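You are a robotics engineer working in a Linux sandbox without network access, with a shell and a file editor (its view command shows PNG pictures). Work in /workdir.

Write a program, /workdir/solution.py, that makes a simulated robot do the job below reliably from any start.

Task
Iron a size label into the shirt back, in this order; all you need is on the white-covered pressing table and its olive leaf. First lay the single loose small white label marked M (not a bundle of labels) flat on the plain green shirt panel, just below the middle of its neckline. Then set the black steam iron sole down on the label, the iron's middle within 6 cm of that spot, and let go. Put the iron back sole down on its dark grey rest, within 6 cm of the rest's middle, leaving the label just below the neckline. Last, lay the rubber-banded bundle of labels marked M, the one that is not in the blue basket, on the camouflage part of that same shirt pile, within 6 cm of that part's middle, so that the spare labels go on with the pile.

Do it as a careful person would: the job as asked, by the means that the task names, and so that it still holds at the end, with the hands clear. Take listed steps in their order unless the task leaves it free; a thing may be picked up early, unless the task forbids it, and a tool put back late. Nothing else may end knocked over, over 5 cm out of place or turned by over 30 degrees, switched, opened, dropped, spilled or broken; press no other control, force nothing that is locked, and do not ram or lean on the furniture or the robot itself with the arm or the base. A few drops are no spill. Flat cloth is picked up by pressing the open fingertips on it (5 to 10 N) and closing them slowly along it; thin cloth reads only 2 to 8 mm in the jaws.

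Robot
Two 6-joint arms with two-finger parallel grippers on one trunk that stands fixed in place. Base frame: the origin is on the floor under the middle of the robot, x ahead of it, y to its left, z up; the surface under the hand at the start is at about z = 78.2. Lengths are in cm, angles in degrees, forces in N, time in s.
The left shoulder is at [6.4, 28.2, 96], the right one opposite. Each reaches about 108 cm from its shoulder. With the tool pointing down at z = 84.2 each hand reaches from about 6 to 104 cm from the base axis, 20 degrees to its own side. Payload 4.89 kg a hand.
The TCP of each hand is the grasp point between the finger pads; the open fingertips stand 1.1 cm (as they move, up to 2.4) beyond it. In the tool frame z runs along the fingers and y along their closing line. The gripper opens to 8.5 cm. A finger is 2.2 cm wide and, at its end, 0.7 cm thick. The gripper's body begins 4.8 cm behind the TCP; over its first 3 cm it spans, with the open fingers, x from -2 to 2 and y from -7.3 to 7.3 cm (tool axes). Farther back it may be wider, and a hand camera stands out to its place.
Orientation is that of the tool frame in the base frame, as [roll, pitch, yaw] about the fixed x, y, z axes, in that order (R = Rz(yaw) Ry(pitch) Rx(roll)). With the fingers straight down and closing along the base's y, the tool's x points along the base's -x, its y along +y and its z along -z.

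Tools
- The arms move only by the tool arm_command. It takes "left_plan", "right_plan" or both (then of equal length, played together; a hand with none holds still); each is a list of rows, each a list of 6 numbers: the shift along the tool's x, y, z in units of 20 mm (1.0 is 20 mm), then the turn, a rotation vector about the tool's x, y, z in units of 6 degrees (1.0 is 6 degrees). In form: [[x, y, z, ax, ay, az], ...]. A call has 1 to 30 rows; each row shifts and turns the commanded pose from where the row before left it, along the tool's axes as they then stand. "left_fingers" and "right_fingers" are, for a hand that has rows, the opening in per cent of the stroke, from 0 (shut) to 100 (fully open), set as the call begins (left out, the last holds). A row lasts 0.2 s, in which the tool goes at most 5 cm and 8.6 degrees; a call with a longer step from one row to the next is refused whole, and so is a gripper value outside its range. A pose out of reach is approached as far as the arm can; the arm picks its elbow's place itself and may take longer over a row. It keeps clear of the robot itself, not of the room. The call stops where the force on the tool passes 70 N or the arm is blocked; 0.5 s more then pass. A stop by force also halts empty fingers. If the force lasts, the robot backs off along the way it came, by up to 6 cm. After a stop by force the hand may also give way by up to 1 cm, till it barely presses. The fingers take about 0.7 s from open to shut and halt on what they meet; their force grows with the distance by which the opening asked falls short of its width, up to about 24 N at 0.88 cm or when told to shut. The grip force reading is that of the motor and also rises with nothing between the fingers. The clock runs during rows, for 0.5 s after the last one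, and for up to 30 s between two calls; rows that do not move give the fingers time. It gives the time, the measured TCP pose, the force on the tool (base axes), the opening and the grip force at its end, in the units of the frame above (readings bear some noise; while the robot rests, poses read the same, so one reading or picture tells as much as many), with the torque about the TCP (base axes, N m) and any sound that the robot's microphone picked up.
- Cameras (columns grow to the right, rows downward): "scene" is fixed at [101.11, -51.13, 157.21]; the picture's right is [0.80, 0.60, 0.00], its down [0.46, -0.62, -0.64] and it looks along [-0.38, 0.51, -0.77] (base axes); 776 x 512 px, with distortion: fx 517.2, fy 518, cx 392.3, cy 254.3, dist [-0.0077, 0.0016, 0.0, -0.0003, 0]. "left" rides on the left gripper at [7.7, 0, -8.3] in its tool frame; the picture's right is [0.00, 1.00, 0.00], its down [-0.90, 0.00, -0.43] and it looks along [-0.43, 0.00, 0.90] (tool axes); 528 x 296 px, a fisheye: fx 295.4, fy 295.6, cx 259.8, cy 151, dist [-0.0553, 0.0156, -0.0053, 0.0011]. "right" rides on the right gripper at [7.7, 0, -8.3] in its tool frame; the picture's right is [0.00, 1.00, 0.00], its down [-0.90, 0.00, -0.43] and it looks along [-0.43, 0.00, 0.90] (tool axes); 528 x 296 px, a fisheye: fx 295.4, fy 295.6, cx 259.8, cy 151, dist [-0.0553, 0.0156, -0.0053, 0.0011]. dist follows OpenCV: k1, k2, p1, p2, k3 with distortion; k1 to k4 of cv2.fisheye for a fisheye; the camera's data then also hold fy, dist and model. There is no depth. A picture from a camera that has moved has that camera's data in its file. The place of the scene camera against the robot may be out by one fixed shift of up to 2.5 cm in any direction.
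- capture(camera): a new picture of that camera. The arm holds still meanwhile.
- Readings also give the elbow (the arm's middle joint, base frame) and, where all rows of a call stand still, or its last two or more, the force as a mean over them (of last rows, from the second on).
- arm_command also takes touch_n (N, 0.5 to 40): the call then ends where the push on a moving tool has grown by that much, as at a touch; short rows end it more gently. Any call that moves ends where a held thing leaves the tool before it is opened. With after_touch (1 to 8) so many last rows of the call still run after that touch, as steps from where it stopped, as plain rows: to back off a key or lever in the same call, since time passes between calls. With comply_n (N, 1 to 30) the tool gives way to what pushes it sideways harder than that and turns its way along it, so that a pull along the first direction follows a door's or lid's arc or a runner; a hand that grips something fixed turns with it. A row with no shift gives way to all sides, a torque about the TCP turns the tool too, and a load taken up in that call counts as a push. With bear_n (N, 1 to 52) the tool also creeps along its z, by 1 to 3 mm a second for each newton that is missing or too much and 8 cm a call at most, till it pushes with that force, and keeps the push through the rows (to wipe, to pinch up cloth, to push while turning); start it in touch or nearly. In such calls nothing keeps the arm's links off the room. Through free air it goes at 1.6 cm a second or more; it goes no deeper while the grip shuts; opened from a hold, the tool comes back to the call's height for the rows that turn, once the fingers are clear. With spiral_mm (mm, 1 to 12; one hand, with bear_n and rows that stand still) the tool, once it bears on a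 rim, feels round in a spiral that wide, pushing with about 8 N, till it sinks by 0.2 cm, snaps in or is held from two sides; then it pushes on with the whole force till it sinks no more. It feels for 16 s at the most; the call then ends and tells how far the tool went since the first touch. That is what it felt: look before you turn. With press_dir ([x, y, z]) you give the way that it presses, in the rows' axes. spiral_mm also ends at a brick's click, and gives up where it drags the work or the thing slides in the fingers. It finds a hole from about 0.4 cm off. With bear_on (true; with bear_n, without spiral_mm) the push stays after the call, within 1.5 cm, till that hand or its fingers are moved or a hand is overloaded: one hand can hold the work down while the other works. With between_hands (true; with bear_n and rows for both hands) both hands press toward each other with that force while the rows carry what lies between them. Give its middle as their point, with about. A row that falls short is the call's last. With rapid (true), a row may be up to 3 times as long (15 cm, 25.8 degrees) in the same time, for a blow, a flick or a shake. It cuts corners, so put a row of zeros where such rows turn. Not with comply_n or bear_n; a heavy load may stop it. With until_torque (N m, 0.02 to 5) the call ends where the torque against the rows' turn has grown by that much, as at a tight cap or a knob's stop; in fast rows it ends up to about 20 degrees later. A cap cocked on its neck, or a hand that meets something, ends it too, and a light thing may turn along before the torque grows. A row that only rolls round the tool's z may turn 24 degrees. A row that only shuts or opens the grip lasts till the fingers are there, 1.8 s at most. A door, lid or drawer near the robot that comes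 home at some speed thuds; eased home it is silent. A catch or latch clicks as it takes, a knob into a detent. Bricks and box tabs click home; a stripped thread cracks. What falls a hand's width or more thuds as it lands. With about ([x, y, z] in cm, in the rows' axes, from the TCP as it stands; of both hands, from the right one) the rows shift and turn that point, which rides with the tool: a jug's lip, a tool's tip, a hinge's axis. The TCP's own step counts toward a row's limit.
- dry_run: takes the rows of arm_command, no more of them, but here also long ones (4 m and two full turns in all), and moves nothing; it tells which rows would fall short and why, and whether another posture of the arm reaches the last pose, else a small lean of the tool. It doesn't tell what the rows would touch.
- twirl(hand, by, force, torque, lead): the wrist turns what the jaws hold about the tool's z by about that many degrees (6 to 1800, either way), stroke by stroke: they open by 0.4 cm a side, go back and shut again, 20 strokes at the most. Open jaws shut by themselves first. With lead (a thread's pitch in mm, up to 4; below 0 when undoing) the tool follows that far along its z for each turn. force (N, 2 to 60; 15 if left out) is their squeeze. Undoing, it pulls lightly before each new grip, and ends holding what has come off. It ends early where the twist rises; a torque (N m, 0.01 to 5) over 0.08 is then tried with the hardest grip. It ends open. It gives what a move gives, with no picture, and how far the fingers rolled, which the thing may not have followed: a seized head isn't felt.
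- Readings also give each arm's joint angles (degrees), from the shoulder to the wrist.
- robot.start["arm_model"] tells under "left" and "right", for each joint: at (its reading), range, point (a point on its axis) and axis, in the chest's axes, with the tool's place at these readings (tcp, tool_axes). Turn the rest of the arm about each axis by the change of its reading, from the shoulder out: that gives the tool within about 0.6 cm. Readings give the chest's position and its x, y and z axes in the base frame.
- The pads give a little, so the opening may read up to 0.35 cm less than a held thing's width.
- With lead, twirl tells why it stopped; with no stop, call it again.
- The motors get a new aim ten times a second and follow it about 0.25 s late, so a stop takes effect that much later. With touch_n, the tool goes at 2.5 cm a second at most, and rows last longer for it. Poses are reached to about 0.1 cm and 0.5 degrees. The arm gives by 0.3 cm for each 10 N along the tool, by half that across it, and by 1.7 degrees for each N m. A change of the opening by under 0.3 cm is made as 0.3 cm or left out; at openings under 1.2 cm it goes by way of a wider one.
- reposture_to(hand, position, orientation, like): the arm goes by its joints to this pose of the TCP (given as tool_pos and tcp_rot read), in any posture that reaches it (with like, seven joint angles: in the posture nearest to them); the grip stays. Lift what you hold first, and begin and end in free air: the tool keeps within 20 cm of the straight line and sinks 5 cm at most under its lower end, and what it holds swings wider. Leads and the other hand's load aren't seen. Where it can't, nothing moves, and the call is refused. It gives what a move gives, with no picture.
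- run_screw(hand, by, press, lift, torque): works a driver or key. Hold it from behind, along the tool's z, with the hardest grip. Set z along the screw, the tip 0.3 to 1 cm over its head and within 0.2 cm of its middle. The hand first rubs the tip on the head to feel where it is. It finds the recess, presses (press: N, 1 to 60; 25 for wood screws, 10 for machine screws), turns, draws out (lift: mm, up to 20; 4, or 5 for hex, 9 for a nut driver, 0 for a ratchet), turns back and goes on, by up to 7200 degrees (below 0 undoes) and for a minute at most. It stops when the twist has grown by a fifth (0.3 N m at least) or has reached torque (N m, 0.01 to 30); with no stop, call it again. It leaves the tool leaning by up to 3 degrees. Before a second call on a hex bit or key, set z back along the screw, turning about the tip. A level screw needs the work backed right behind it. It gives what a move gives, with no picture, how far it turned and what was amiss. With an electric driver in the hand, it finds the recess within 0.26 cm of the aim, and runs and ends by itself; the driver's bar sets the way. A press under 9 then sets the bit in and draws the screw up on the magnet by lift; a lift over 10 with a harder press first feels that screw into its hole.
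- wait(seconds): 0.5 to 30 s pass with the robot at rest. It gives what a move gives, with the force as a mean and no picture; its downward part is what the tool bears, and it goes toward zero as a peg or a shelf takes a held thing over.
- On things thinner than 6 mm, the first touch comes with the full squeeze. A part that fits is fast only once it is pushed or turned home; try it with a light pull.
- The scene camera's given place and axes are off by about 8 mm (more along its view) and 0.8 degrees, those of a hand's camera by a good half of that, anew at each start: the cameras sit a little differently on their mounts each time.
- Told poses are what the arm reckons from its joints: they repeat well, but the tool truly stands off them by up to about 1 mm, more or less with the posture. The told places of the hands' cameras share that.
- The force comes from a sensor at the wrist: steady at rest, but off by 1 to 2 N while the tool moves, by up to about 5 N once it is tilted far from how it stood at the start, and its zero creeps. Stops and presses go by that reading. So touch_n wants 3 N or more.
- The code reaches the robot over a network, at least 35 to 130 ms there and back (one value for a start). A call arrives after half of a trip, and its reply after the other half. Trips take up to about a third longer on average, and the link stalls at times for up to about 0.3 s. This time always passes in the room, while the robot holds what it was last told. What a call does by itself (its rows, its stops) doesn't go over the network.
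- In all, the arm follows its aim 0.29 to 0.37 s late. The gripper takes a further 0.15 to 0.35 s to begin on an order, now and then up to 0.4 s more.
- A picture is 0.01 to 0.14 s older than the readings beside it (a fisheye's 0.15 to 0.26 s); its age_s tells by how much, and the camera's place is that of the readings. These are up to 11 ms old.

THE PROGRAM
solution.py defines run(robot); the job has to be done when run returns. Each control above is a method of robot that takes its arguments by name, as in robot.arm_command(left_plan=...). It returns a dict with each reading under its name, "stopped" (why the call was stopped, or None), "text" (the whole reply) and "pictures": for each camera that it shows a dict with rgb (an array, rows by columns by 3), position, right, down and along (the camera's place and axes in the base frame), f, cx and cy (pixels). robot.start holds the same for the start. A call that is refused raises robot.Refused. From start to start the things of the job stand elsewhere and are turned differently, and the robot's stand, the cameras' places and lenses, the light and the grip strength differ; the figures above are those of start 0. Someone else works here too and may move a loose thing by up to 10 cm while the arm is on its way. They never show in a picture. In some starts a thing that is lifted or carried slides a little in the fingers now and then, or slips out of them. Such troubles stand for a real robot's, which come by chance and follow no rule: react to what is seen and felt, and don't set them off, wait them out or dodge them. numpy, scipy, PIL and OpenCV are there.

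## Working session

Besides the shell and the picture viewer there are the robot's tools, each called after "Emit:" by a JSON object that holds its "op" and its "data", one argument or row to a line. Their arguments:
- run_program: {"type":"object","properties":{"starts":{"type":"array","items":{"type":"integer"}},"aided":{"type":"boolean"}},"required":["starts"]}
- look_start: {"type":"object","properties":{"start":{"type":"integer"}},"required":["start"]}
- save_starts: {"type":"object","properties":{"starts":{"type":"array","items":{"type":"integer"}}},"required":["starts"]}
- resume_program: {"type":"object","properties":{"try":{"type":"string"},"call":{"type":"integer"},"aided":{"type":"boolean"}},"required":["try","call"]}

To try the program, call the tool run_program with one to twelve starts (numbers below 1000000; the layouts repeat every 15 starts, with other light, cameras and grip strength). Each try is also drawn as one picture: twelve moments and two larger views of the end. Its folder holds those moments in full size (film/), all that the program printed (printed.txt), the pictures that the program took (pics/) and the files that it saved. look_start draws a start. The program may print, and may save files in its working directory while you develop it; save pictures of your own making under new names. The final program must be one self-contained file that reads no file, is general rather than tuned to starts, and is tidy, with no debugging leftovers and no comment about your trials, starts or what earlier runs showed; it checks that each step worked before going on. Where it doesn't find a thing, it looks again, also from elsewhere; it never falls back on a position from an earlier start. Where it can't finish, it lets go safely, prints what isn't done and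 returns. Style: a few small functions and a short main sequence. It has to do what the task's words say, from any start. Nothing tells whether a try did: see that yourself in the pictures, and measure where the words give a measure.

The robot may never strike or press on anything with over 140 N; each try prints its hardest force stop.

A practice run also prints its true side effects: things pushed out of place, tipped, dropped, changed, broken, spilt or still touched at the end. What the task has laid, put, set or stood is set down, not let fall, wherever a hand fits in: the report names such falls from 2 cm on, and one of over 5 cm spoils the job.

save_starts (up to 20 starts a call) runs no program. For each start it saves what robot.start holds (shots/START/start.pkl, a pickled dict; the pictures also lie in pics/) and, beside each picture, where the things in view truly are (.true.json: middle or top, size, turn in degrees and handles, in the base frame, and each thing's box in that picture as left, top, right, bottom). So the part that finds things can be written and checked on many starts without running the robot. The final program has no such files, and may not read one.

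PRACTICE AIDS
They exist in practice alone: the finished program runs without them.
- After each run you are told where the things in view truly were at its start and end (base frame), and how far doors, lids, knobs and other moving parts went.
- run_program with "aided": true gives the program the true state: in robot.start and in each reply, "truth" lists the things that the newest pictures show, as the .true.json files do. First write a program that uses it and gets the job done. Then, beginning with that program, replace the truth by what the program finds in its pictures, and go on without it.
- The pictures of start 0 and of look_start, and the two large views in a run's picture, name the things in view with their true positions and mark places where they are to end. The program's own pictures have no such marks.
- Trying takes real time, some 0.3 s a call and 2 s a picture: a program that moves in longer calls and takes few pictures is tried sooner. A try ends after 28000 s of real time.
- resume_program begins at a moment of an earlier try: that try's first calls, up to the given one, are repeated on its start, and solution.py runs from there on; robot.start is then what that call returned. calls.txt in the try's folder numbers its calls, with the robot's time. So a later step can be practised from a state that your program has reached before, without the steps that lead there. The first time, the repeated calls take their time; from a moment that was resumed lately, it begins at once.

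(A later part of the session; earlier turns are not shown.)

View /workdir/pics/m0.png

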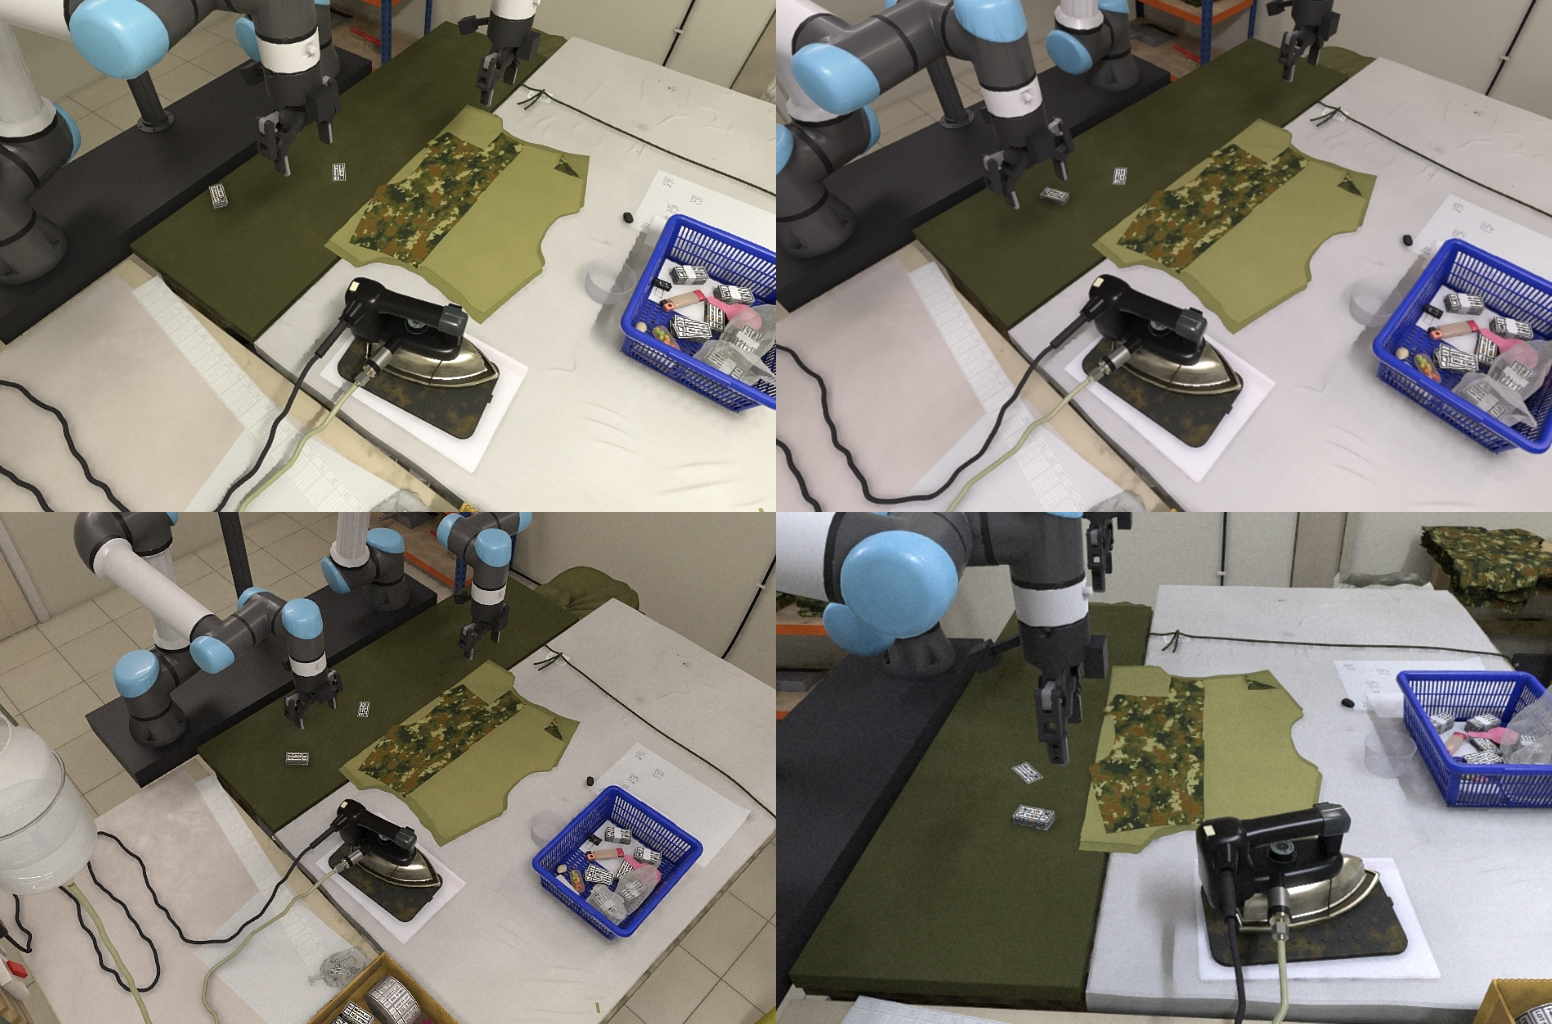

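View /workdir/pics/m1.png

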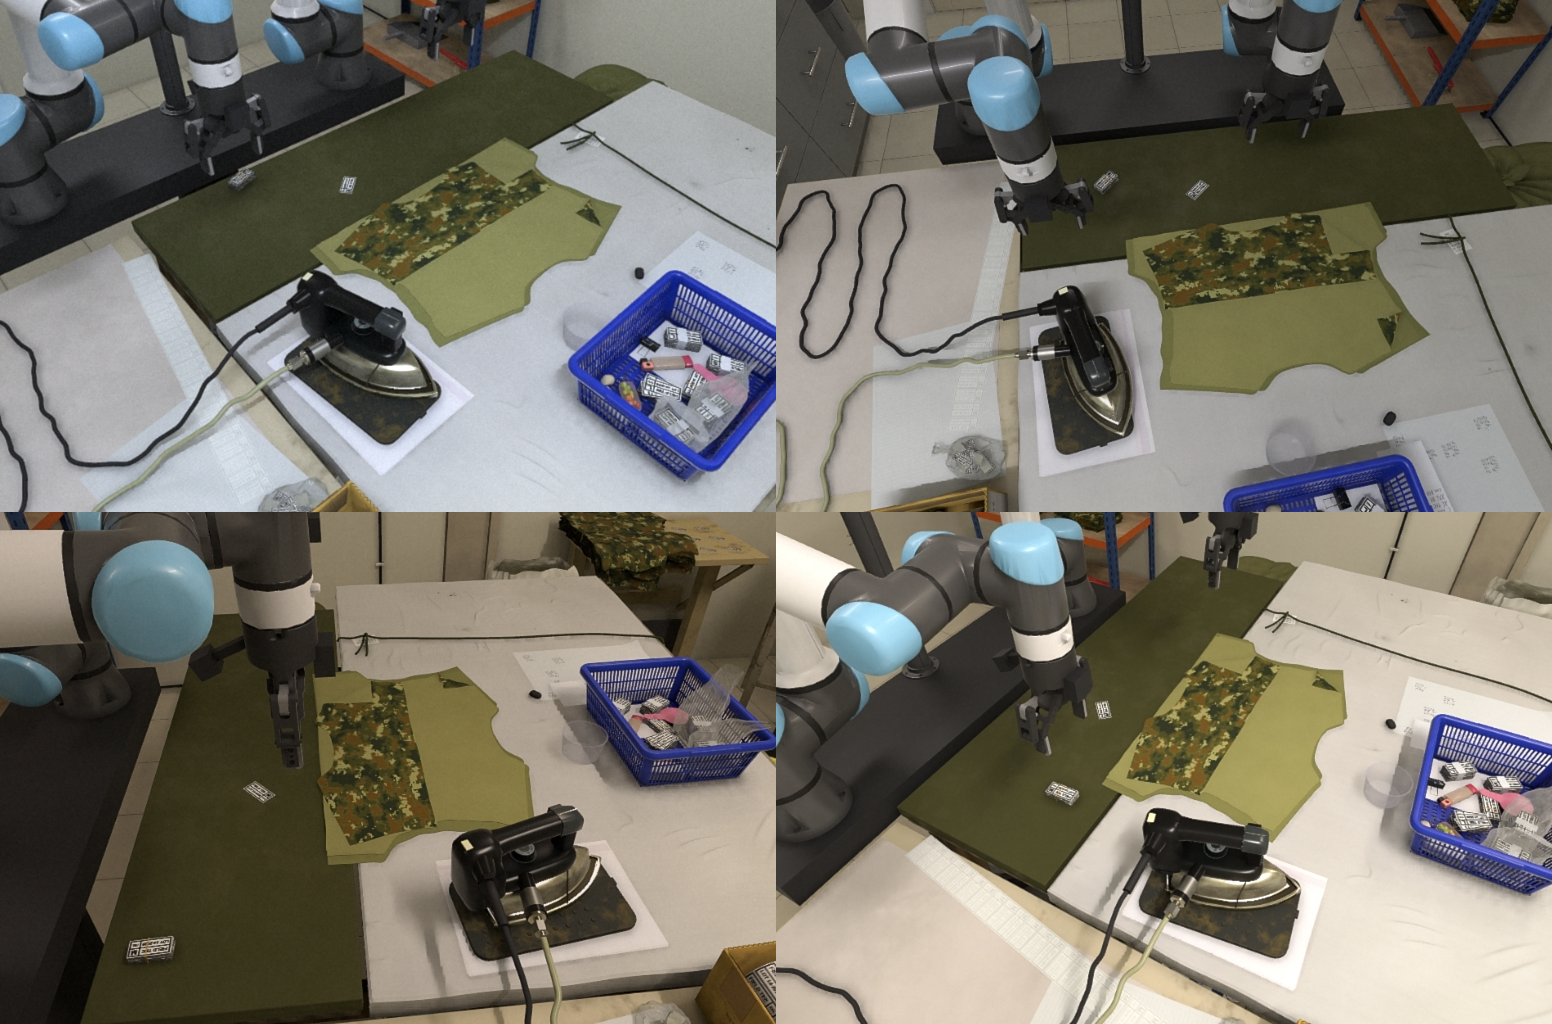

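View /workdir/pics/m2.png

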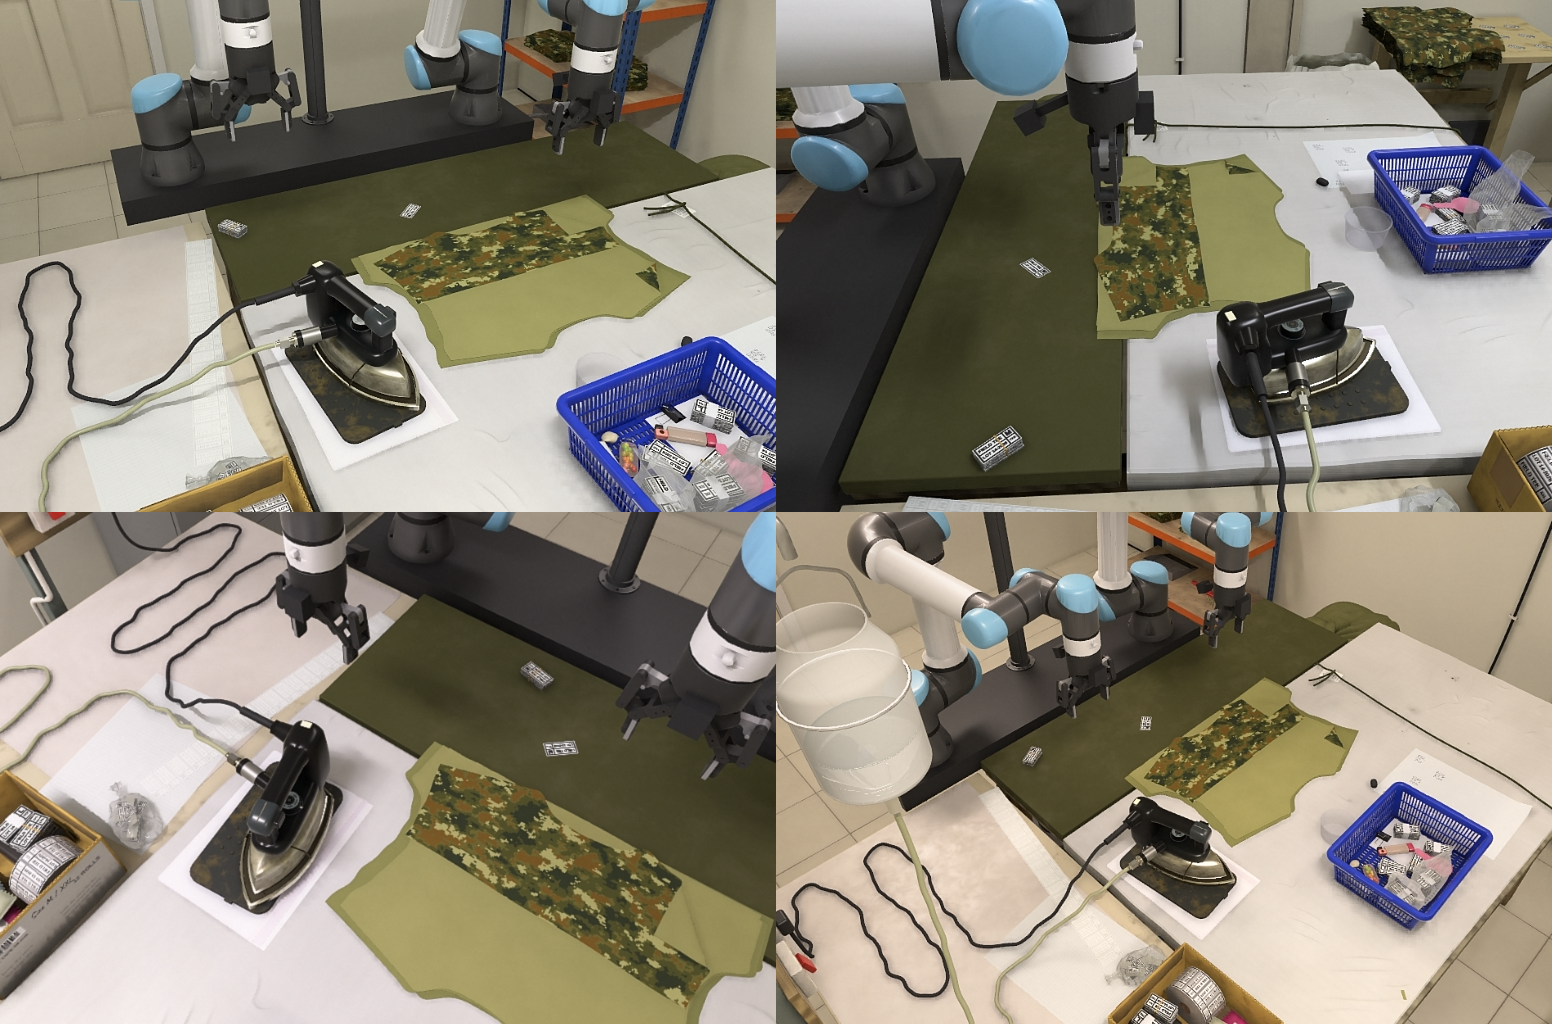

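```bash
cd /workdir; mkdir -p dev; cat > dev/lib.py <<'E'
import numpy as np, cv2, pickle
from scipy.spatial.transform import Rotation as Rot

def down(yaw=0.0, lean=0.0):
    return Rot.from_euler('z', yaw, degrees=True) * Rot.from_euler('y', 180 + lean, degrees=True)

def project(pic, pts):
    d = np.asarray(pts, float) - pic['position']
    x, y, z = d @ pic['right'], d @ pic['down'], d @ pic['along']
    k = pic['dist']
    if pic['model'] == 'fisheye':
        r = np.hypot(x, y) + 1e-9
        t = np.arctan2(r, z)
        s = t * (1 + k[0]*t**2 + k[1]*t**4 + k[2]*t**6 + k[3]*t**8) / r
        u, v = x*s, y*s
    else:
        z = np.maximum(z, 1e-3)
        x, y = x/z, y/z
        r2 = np.minimum(x*x + y*y, 4)
        s = 1 + k[0]*r2 + k[1]*r2**2 + k[4]*r2**3
        u = x*s + 2*k[2]*x*y + k[3]*(r2 + 2*x*x)
        v = y*s + k[2]*(r2 + 2*y*y) + 2*k[3]*x*y
    return np.stack([pic['f']*u + pic['cx'], pic['fy']*v + pic['cy']], -1)

class Arm:
    def __init__(s, robot, hand):
        s.robot, s.hand, s.last = robot, hand, robot.start
    @property
    def pos(s): return np.array(s.last[s.hand+'_tool_pos'], float)
    @property
    def rot(s): return Rot.from_euler('xyz', s.last[s.hand+'_tcp_rot'], degrees=True)
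    def log(s, tag=''):
        L=s.last;h=s.hand
        print(tag, 't',L.get('time'), h, L[h+'_tool_pos'], L[h+'_tcp_rot'], 'F', L[h+'_force'], 'T', L[h+'_ft_torque'], 'w', L[h+'_grip_width'], L[h+'_finger_force'], 'stop', L['stopped'], [l for l in L['text'].split('\n') if not l.startswith(('left_','right_','time','chest'))])
    def rows(s, rows, width=None, **kw):
        if width is not None: kw[s.hand+'_fingers'] = float(np.clip(width/8.5*100,0,100))
        s.last = s.robot.arm_command(**{s.hand+'_plan': [list(map(float,r)) for r in rows]}, **kw)
        s.log()
        return s.last
    def move(s, pos, rot=None, step=4.0, turn=8.0, width=None, **kw):
        p0, r0 = s.pos, s.rot
        rot = r0 if rot is None else rot
        d = np.asarray(pos, float) - p0
        w = (r0.inv()*rot).as_rotvec(degrees=True)
        n = int(max(1, np.ceil(np.linalg.norm(d)/step), np.ceil(np.linalg.norm(w)/turn)))
        rows = [list((r0*Rot.from_rotvec(w*i/n, degrees=True)).inv().apply(d/n)/2) + list(w/n/6) for i in range(n)]
        for i in range(0, n, 30):
            s.rows(rows[i:i+30], width, **kw)
            if s.last['stopped']: break
        return s.last
    def snap(s, name, cam=None):
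        cam = cam or s.hand
        r = s.robot.capture(camera=cam)
        pickle.dump(r, open(name+'.pkl','wb'))
        return r
E
cat > dev/e1.py <<'E'
def run(robot):
    L, R = Arm(robot,'left'), Arm(robot,'right')
    L.move([45,15,100], down(0,0)); print(L.last.keys(), L.last['pictures'].keys()); print(L.last['text'])
    r=L.snap('a1'); print(r.keys(), r['text'])
    L.move([38,15,88], down(0,0)); L.snap('a2')
    L.move([76,26,108], down(0,0)); L.snap('a3')
    L.move([65,26,120], down(0,25)); L.snap('a4')
    L.move([60,45,115], down(0,0))
    R.move([75,-14,112], down(0,0)); R.snap('b1')
    R.move([72,-14,115], down(17,25)); R.snap('b2')
    R.move([78.7,-13.4,102], down(17,0)); R.snap('b3')
    R.move([80,-14,108], down(-73,0)); R.snap('b4')
    R.move([80,-14,108], down(90,0)); R.snap('b5')
    R.move([40,-10,108], down(0,0)); R.snap('b6')
    R.move([25,-8,100], down(0,0)); R.snap('b7')
    R.snap('s','scene')
E
cat dev/lib.py dev/e1.py > solution.py
```

```text
(no output)
```

Emit:
{"op": "run_program", "data": {
  "starts": [0],
  "aided": true
}}

```text
start 0: the program ran to its end; ended at 29 s after 24 calls; force stops 0; side effects: none; picture: runs/002_start0/film.png
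truly, at the start (base frame, cm): size label middle [38.0, 15.0, 78.0], its own corners [[35.0, 16.2, 78.0], [38.9, 11.9, 78.0], [41.0, 13.8, 78.0], [37.1, 18.1, 78.0]], 100% lying open; panel neck area top [80.0, 26.3, 78.0], turned -90.0 degrees; steam iron middle [81.2, -16.0, 86.3], turned 17.0 degrees; pressing table top [96.0, 40.0, 78.0], turned -90.0 degrees; iron rest middle [81.6, -15.6, 78.6], turned -82.0 degrees; rubber-banded label bundle middle [22.6, -7.7, 78.8], turned -31.0 degrees; shirt back panel middle [67.3, 26.8, 78.2], its own corners [[48.4, 54.3, 78.2], [49.9, -1.2, 78.2], [84.6, 1.2, 78.2], [77.6, 46.3, 78.3]], 100% lying open; shirt back panel middle [67.7, 27.7, 78.0], its own corners [[47.9, 56.2, 78.0], [50.4, -2.3, 78.0], [85.4, 1.4, 78.0], [82.6, 56.3, 78.0]], 100% lying open; shirt back panel middle [67.9, 26.1, 78.1], its own corners [[49.2, 55.6, 78.1], [50.1, -4.2, 78.0], [85.5, -1.1, 78.0], [83.1, 54.2, 78.1]], 100% lying open; shirt back panel middle [59.0, 25.9, 78.3], its own corners [[49.4, 54.8, 78.3], [50.0, -2.5, 78.2], [53.8, -0.6, 78.4], [61.1, 42.0, 78.5]], 57% lying open; iron heat dial middle [78.7, -12.6, 87.1], turned to 180.0 degrees (shut 0.0, open 240.0); steam button middle [83.5, -9.6, 91.8], slid to -0.0 (shut 0.0, open 0.4); eraser middle [97.5, 41.2, 78.6], turned -52.0 degrees; loose paper leaf middle [82.6, -14.8, 78.0], its own corners [[67.4, -5.1, 78.0], [68.6, -26.1, 78.0], [97.8, -24.5, 78.0], [96.6, -3.5, 78.0]], 100% lying open; loose paper leaf middle [82.6, -15.3, 78.0], its own corners [[67.3, -6.4, 78.1], [68.8, -26.4, 78.0], [97.9, -24.2, 78.0], [96.4, -4.3, 78.0]], 100% lying open; loose paper leaf middle [82.6, -15.9, 78.1], its own corners [[67.6, -7.2, 78.1], [68.4, -25.9, 78.0], [97.6, -24.7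, 78.1], [96.8, -5.9, 78.1]], 100% lying open
truly, at the end (base frame, cm): size label middle [38.0, 15.0, 78.0], its own corners [[35.0, 16.2, 78.0], [38.9, 11.9, 78.0], [41.0, 13.8, 78.0], [37.1, 18.1, 78.0]], 100% lying open; panel neck area top [80.0, 26.3, 78.0], turned -90.0 degrees; steam iron middle [81.2, -16.0, 86.3], turned 17.0 degrees; pressing table top [96.0, 40.0, 78.0], turned -90.0 degrees; iron rest middle [81.6, -15.6, 78.6], turned -82.0 degrees; rubber-banded label bundle middle [22.6, -7.7, 78.8], turned -31.0 degrees; shirt back panel middle [59.0, 25.9, 78.3], its own corners [[49.4, 54.8, 78.3], [50.0, -2.5, 78.2], [53.8, -0.6, 78.4], [61.1, 42.0, 78.5]], 57% lying open; shirt back panel middle [67.7, 27.7, 78.0], its own corners [[47.9, 56.2, 78.0], [50.4, -2.3, 78.0], [85.4, 1.4, 78.0], [82.6, 56.3, 78.0]], 100% lying open; shirt back panel middle [67.3, 26.8, 78.2], its own corners [[48.4, 54.3, 78.2], [49.9, -1.2, 78.2], [84.6, 1.2, 78.2], [77.6, 46.3, 78.3]], 100% lying open; shirt back panel middle [67.9, 26.1, 78.1], its own corners [[49.2, 55.6, 78.1], [50.1, -4.2, 78.0], [85.5, -1.1, 78.0], [83.1, 54.2, 78.1]], 100% lying open; looped cloth scrap middle [61.0, 68.7, 78.5]
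truly, parts that move: iron heat dial turns from 0 (shut) to 240 (open) degrees: 180 at the start, 180 to 180 on the way, 180 at the end; steam button slides from 0 (shut) to 4 (open) mm: -0 at the start, -0 to -0 on the way, -0 at the end
ght_elbow: [13.49, -38.61, 137.69]
left joints allow a turn about the tool's z of: [190.0, -150.0]
chest position: [0.02, 0.01, 96.01]
chest axes: [[1.0, 0.0, -0.0001], [0.0, 1.0, 0.0], [0.0001, 0.0, 1.0]]
dict_keys(['stopped', 'text', 'taken', 'truth', 'pictures']) taken
 t 3.8 left [38.02, 14.97, 88.01] [-180.0, 0.0, 180.0] F [-0.4, 0.0, 0.4] T [0.02, -0.05, 0.02] w 8.51 0.1 stop None ["left joints allow a turn about the tool's z of: [190.0, -150.0]"]
 t 7.0 left [75.88, 26.03, 108.03] [-180.0, -0.1, 179.9] F [-0.1, -0.4, 0.4] T [0.03, -0.01, 0.01] w 8.51 0.0 stop None ["left joints allow a turn about the tool's z of: [170.0, -170.0]"]
 t 8.9 left [65.03, 25.94, 120.07] [180.0, -24.7, 179.9] F [0.5, 0.4, 0.6] T [-0.1, 0.05, 0.04] w 8.51 0.1 stop None ["left joints allow a turn about the tool's z of: [170.0, -170.0]"]
 t 10.8 left [59.95, 45.01, 114.96] [-179.7, -0.3, -179.8] F [-0.6, -0.2, 0.4] T [0.04, -0.11, 0.02] w 8.51 0.0 stop None ["left joints allow a turn about the tool's z of: [150.0, -190.0]"]
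 t 12.7 right [75.06, -13.97, 112.01] [179.9, 0.0, -180.0] F [0.4, 0.4, 0.3] T [-0.06, 0.05, -0.01] w 8.51 0.2 stop None ["right joints allow a turn about the tool's z of: [160.0, -180.0]"]
 t 14.3 right [72.71, -14.09, 114.03] [-179.1, -17.2, -168.6] F [-0.1, 1.1, -0.2] T [-0.14, 0.04, 0.05] w 8.51 0.0 stop None ['right hand out of reach, approached as far as the arm can: row 4 (row 4: joint 3 at its end (1 is at the shoulder); short by 1.0 cm and 7.0 degrees)', "right joints allow a turn about the tool's z of: [170.0, -170.0]"]
 t 15.9 right [78.63, -13.36, 101.97] [180.0, -0.4, -163.0] F [0.3, 0.6, 0.7] T [-0.09, 0.02, 0.0] w 8.51 0.2 stop None ["right joints allow a turn about the tool's z of: [180.0, -170.0]"]
 t 19.1 right [79.98, -14.02, 107.94] [179.8, 0.2, 107.5] F [0.0, 0.8, -0.3] T [-0.13, -0.01, -0.03] w 8.51 0.0 stop None ["right joints allow a turn about the tool's z of: [90.0, -250.0]"]
 t 24.1 right [79.99, -14.0, 107.96] [180.0, 0.3, -90.2] F [0.4, -0.1, 0.0] T [0.0, 0.06, -0.01] w 8.51 0.1 stop None ["right joints allow a turn about the tool's z of: [250.0, -90.0]"]
 t 27.2 right [40.01, -10.07, 107.99] [-179.9, 0.3, -179.9] F [0.2, 0.5, 0.0] T [-0.04, 0.05, 0.0] w 8.51 0.1 stop None ["right joints allow a turn about the tool's z of: [140.0, -200.0]"]
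 t 29.0 right [25.0, -7.96, 100.05] [-179.9, -0.3, -179.9] F [-0.1, 0.2, 0.2] T [-0.02, 0.0, 0.01] w 8.51 0.1 stop None ["right joints allow a turn about the tool's z of: [130.0, -210.0]"]
```

```bash
cd /workdir; ls -R runs/002_start0 | head -60; head -c 3000 runs/002_start0/printed.txt; cat > dev/show.py <<'E'
import sys,pickle,glob,numpy as np
from PIL import Image, ImageDraw
def sheet(ims,names,out,cols=2,scale=1.5):
    ims=[i.resize((int(i.width*scale),int(i.height*scale)),Image.LANCZOS) for i in ims]
    w=max(i.width for i in ims);h=max(i.height for i in ims)
    W=Image.new('RGB',(w*cols,h*((len(ims)+cols-1)//cols)))
    for k,(i,n) in enumerate(zip(ims,names)):
        ImageDraw.Draw(i).text((3,3),n,fill=(255,0,0))
        W.paste(i,(w*(k%cols),h*(k//cols)))
    W.save(out)
if __name__=='__main__':
    out,cols,scale=sys.argv[1],int(sys.argv[2]),float(sys.argv[3])
    ims=[];names=[]
    for f in sys.argv[4:]:
        if f.endswith('.pkl'):
            r=pickle.load(open(f,'rb'))
            for c,p in r['pictures'].items(): ims.append(Image.fromarray(p['rgb']));names.append(f[-30:])
        else: ims.append(Image.open(f).convert('RGB'));names.append(f[-34:])
    sheet(ims,names,out,cols,scale)
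E
D=$(dirname $(find runs/002_start0 -name a1.pkl)); python3 dev/show.py pics/v.png 2 1.5 $D/a?.pkl $D/b6.pkl $D/b7.pkl;  python3 dev/show.py pics/v2.png 2 1.5 $D/b[1-5].pkl
```

```text
runs/002_start0:
a1.pkl
a2.pkl
a3.pkl
a4.pkl
b1.pkl
b2.pkl
b3.pkl
b4.pkl
b5.pkl
b6.pkl
b7.pkl
calls.txt
film
film.png
pics
printed.txt
s.pkl
solution.py

runs/002_start0/film:
00_0s.png
01_7s.png
02_7s.png
03_13s.png
04_13s.png
05_19s.png
06_19s.png
07_24s.png
08_24s.png
09_29s.png
10_29s.png
11_29s.png

runs/002_start0/pics:
000_left.json
000_left.png
000_right.json
000_right.png
000_scene.json
000_scene.png
002_left.json
002_left.png
004_left.json
004_left.png
007_left.json
007_left.png
009_left.json
009_left.png
013_right.json
013_right.png
015_right.json
015_right.png
017_right.json
017_right.png
020_right.json
020_right.png
022_right.json
022_right.png
025_right.json
 t 2.3 left [44.95, 15.04, 99.97] [-180.0, 0.0, 180.0] F [0.0, 0.3, -0.1] T [-0.06, -0.02, 0.01] w 8.51 0.1 stop None ["left joints allow a turn about the tool's z of: [190.0, -150.0]"]
dict_keys(['stopped', 'text', 'time', 'left_tool_pos', 'left_tcp_rot', 'left_force', 'left_ft_torque', 'left_grip_width', 'left_finger_force', 'left_joint angles', 'left_elbow', 'right_tool_pos', 'right_tcp_rot', 'right_force', 'right_ft_torque', 'right_grip_width', 'right_finger_force', 'right_joint angles', 'right_elbow', "left joints allow a turn about the tool's z of", 'chest position', 'chest axes', 'truth', 'pictures']) dict_keys([])
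time: 2.3
left_tool_pos: [44.95, 15.04, 99.97]
left_tcp_rot: [-180.0, 0.0, 180.0]
left_force: [0.0, 0.3, -0.1]
left_ft_torque: [-0.06, -0.02, 0.01]
left_grip_width: 8.51
left_finger_force: 0.1
left_joint angles: [18.3, -1.5, 0.0, 112.9, 111.5, 90.0, 18.3]
left_elbow: [4.81, 41.71, 138.5]
right_tool_pos: [55.16, -9.97, 108.88]
right_tcp_rot: [179.9, 0.0, -180.0]
right_force: [-0.1, 0.2, 0.3]
right_ft_torque: [-0.02, -0.01, 0.0]
right_grip_width: 8.51
right_finger_force: 0.1
right_joint angles: [19.9, 11.1, 0.0, 85.6, 96.8, 89.9, 19.9]
right_elbow: [13.49, -38.61, 137.69]
left joints allow a turn about the tool's z of: [190.0, -150.0]
chest position: [0.02, 0.01, 96.01]
chest axes: [[1.0, 0.0, -0.0001], [0.0, 1.0, 0.0], [0.0001, 0.0, 1.0]]
dict_keys(['stopped', 'text', 'taken', 'truth', 'pictures']) taken
 t 3.8 left [38.02, 14.97, 88.01] [-180.0, 0.0, 180.0] F [-0.4, 0.0, 0.4] T [0.02, -0.05, 0.02] w 8.51 0.1 stop None ["left joints allow a turn about the tool's z of: [190.0, -150.0]"]
 t 7.0 left [75.88, 26.03, 108.03] [-180.0, -0.1, 179.9] F [-0.1, -0.4, 0.4] T [0.03, -0.01, 0.01] w 8.51 0.0 stop None ["left joints allow a turn about the tool's z of: [170.0, -170.0]"]
 t 8.9 left [65.03, 25.94, 120.07] [180.0, -24.7, 179.9] F [0.5, 0.4, 0.6] T [-0.1, 0.05, 0.04] w 8.51 0.1 stop None ["left joints allow a turn about the tool's z of: [170.0, -170.0]"]
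 t 10.8 left [59.95, 45.01, 114.96] [-179.7, -0.3, -179.8] F [-0.6, -0.2, 0.4] T [0.04, -0.11, 0.02] w 8.51 0.0 stop None ["left joints allow a turn about the tool's z of: [150.0, -190.0]"]
 t 12.7 right [75.06, -13.97, 112.01] [179.9, 0.0, -180.0] F [0.4, 0.4, 0.3] T [-0.06, 0.05, -0.01] w 8.51 0.2 stop None ["right joints allow a turn about the tool's z of: [160.0, -180.0]"]
 t 14.3 right [72.71, -14.09, 114.03] [-179.1, -17.2, -168.6] F [-0.1, 1.1, -0.2] T [-0.14, 0.04, 0.05] w 8.51 0.0 stop None ['right hand out of reach, approached as far as the arm can: row 4 (row 4: joint 3 at its end (1 is at the shoulder); short by 1.0 cm and 7.0 degrees)', "right joints allow a turn about the tool's z of: [170.0, -170.0]"]
 t 15.9 right [78.63, -13.36, 101.97] [180.0, -0.4, -163.0] F [0.3, 0.6, 0.7] T [-0.09, 0.02, 0.0] w 8.51 0.2 stop None ["right joints allow a turn about the tool's z of: [180.0, -170.0]"]
 t 19.1 right [79.98, -14.02, 107.94] [179.8, 0.2, 107.5] F [0.0, 0.8, -0.3] T [-0
```

View /workdir/pics/v.png

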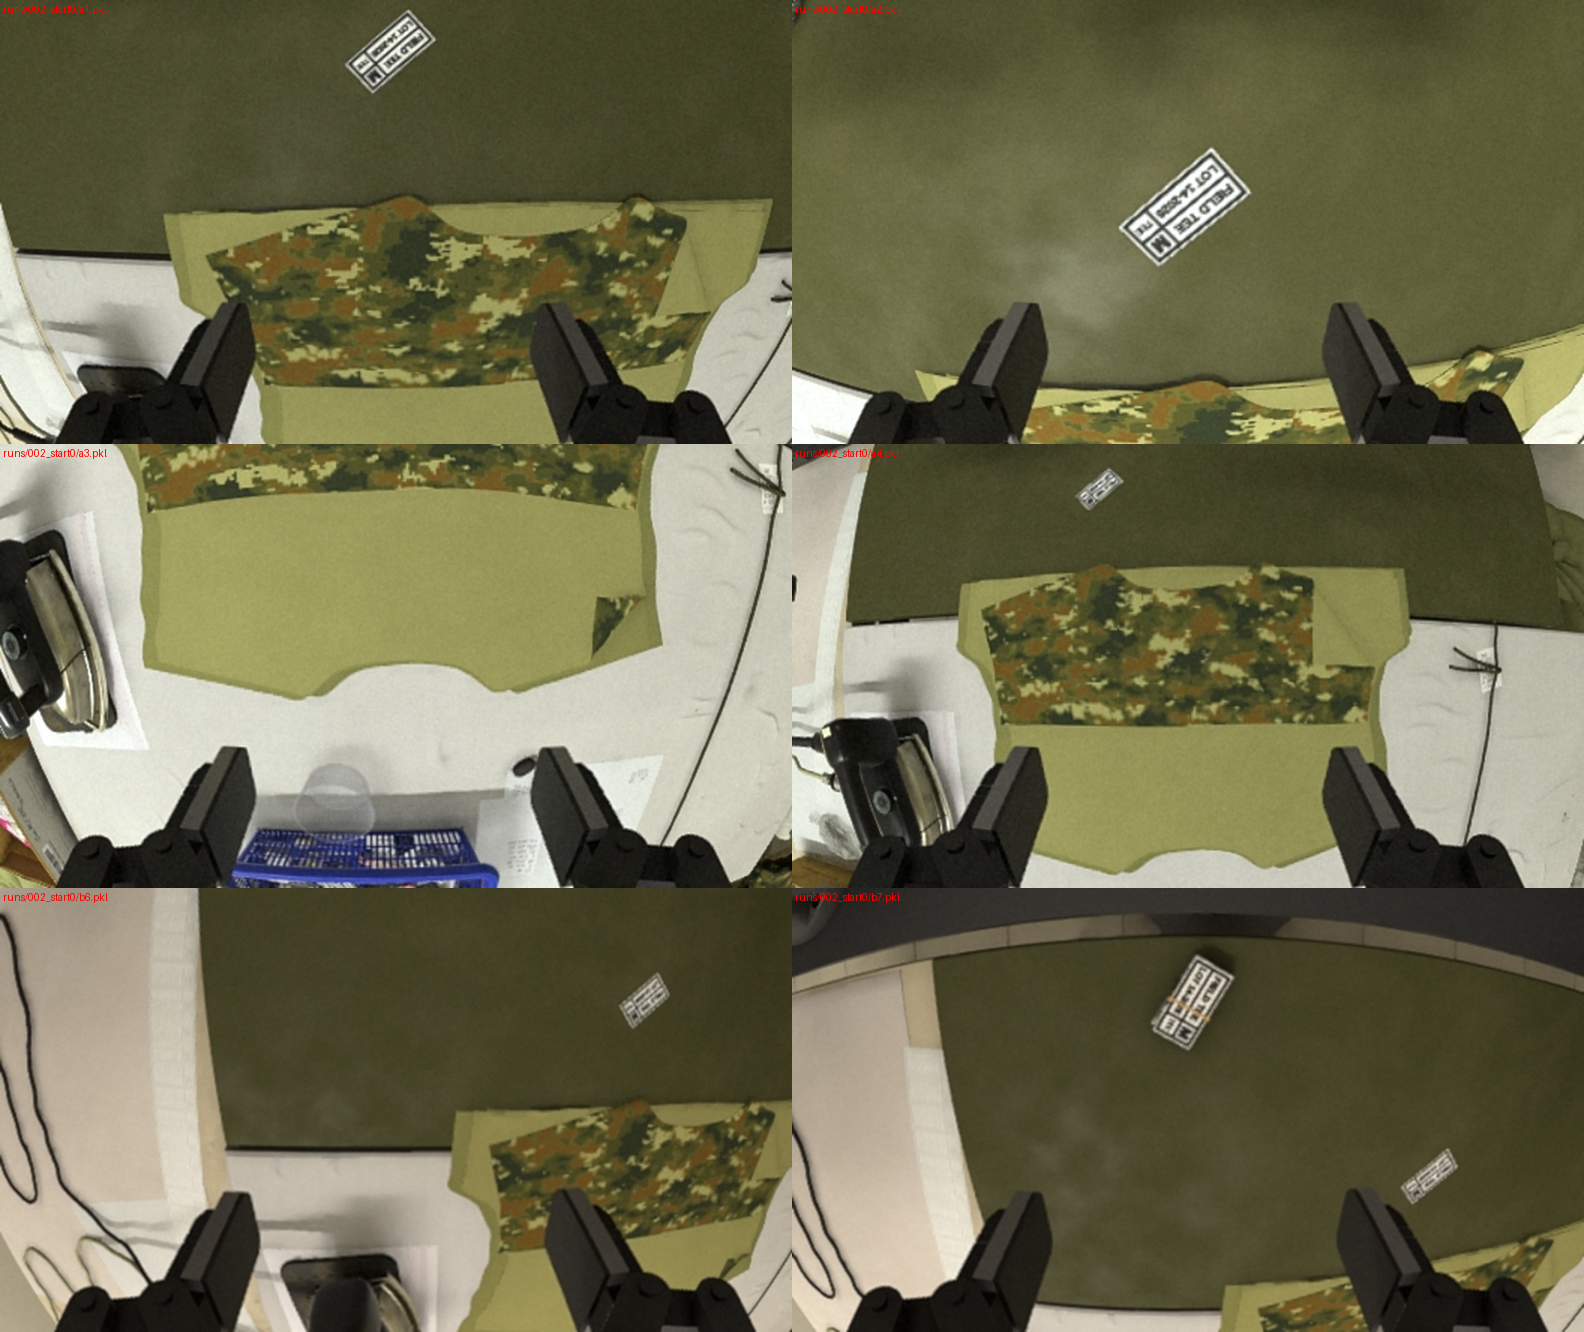

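View /workdir/pics/v2.png

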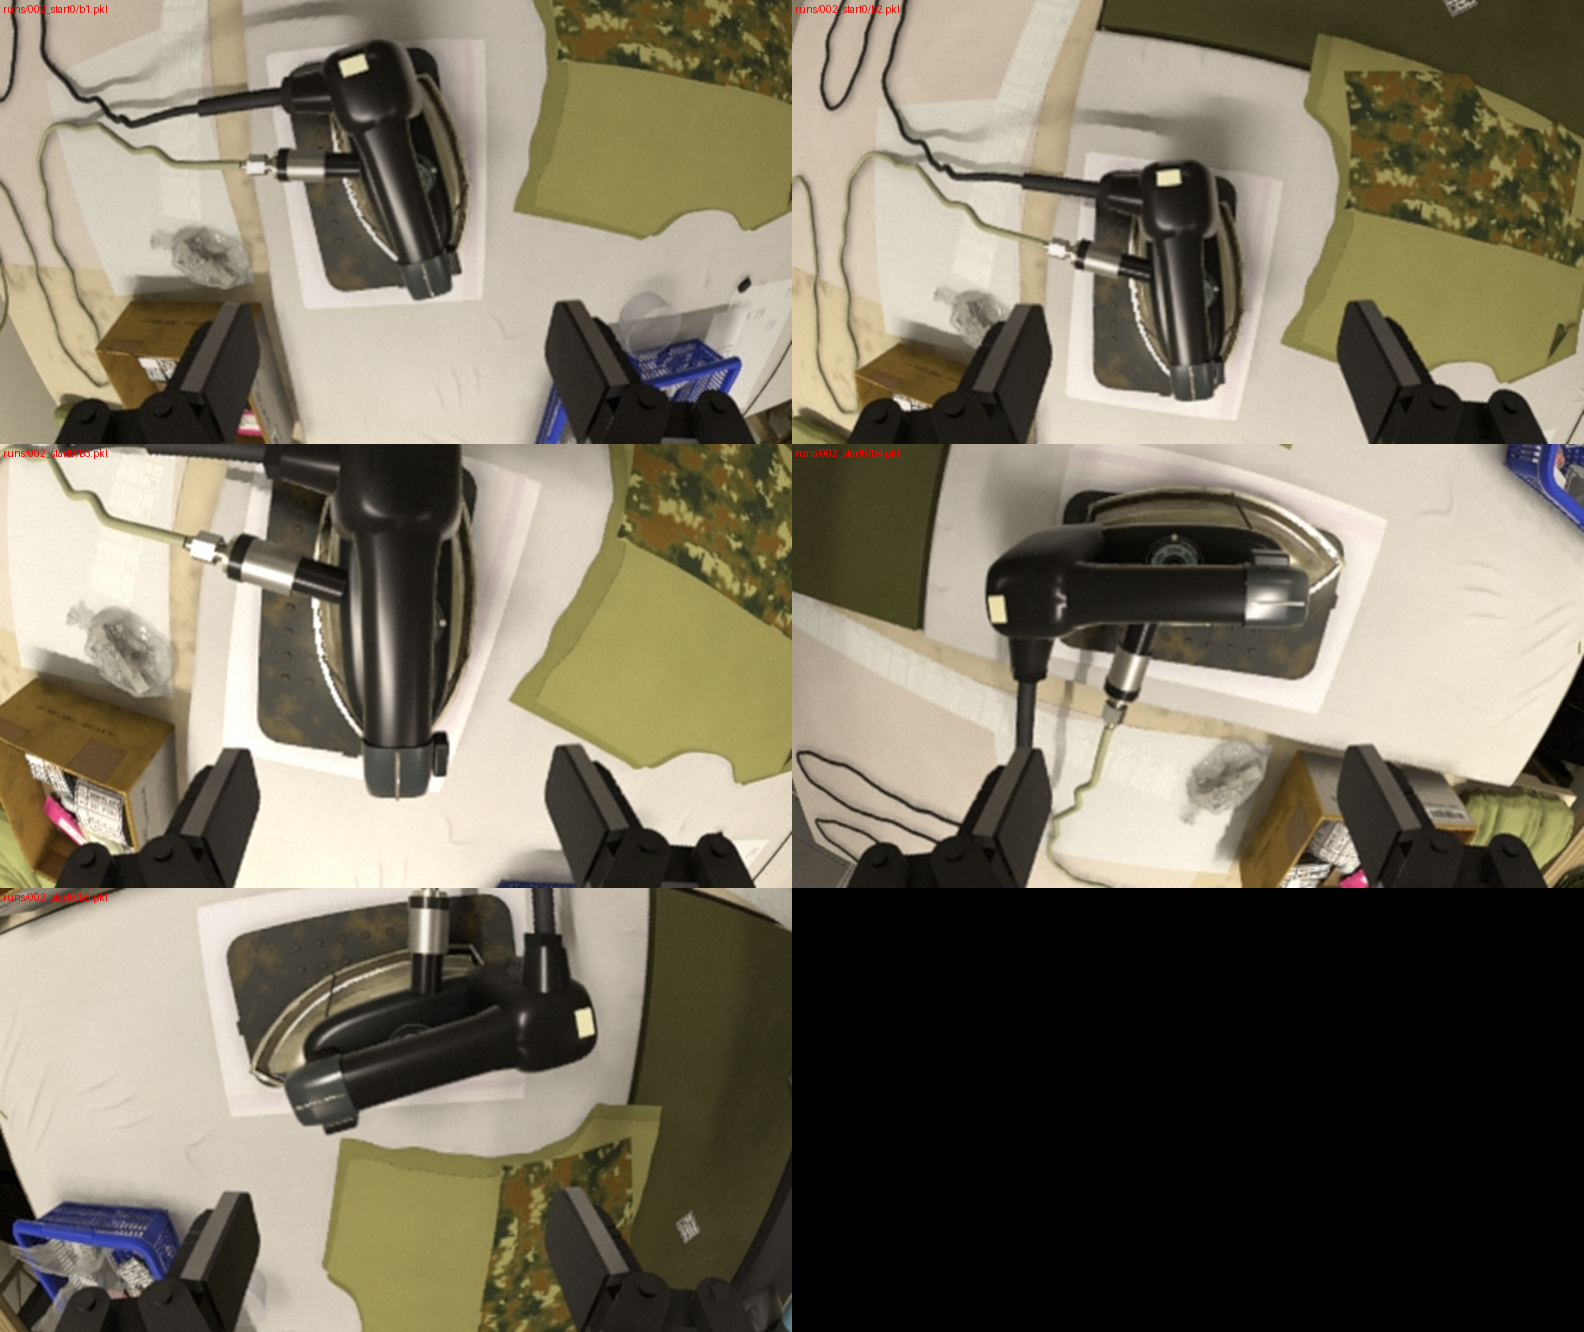

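```bash
cd /workdir; cat >> dev/lib.py <<'E'

def tr(r, name):
    return [t for t in r.get('truth', {}).get('things', []) if t['name']==name] if isinstance(r.get('truth'),dict) else [t for t in r.get('truth',[]) if t['name']==name]
Z=[0]*6
E
sed -i "s/if not l.startswith(('left_','right_','time','chest'))/if not l.startswith(('left_','right_','time','chest','left joints','right joints'))/" dev/lib.py
cat > dev/e2.py <<'E'
def run(robot):
    L, R = Arm(robot,'left'), Arm(robot,'right')
    t=tr(robot.start,'size label')[0]
    c=np.array(t['centre']); k=np.array(t['own_corners']); e=k[1]-k[0]
    a=np.degrees(np.arctan2(e[1],e[0]))
    yaw=(a-90+90)%180-90
    def see(n):
        r=L.snap(n); print(n,tr(r,'size label'))
    L.move(c+[0,0,8], down(yaw), width=3.6); see('a0')
    L.move(c+[0,0,3.2], down(yaw))
    L.move(c+[0,0,0.5], down(yaw), step=0.3, touch_n=4); see('a1')
    L.rows([Z]*5, bear_n=7)
    for w in (3,2.4,1.8,1.2,0):
        L.rows([Z]*3, width=w, bear_n=7); see('a2_%02d'%(w*10))
    L.move(c+[0,0,8], down(yaw), step=1); see('a3')
    L.snap('s1','scene')
    g=np.array([80,26.3,78.2])
    L.move(g+[0,0,8], down(0)); see('a4')
    L.move(g+[0,0,4], down(0))
    L.move(g+[0,0,1], down(0), step=0.3, touch_n=3); see('a5')
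    for w in (1.2,2.4,3.6):
        L.rows([Z]*3, width=w); see('a6_%02d'%(w*10))
    L.move(g+[0,0,10], down(0), step=1); see('a7')
    L.rows([Z]*10); see('a8')
E
cat dev/lib.py dev/e2.py > solution.py
```

```text
(no output)
```

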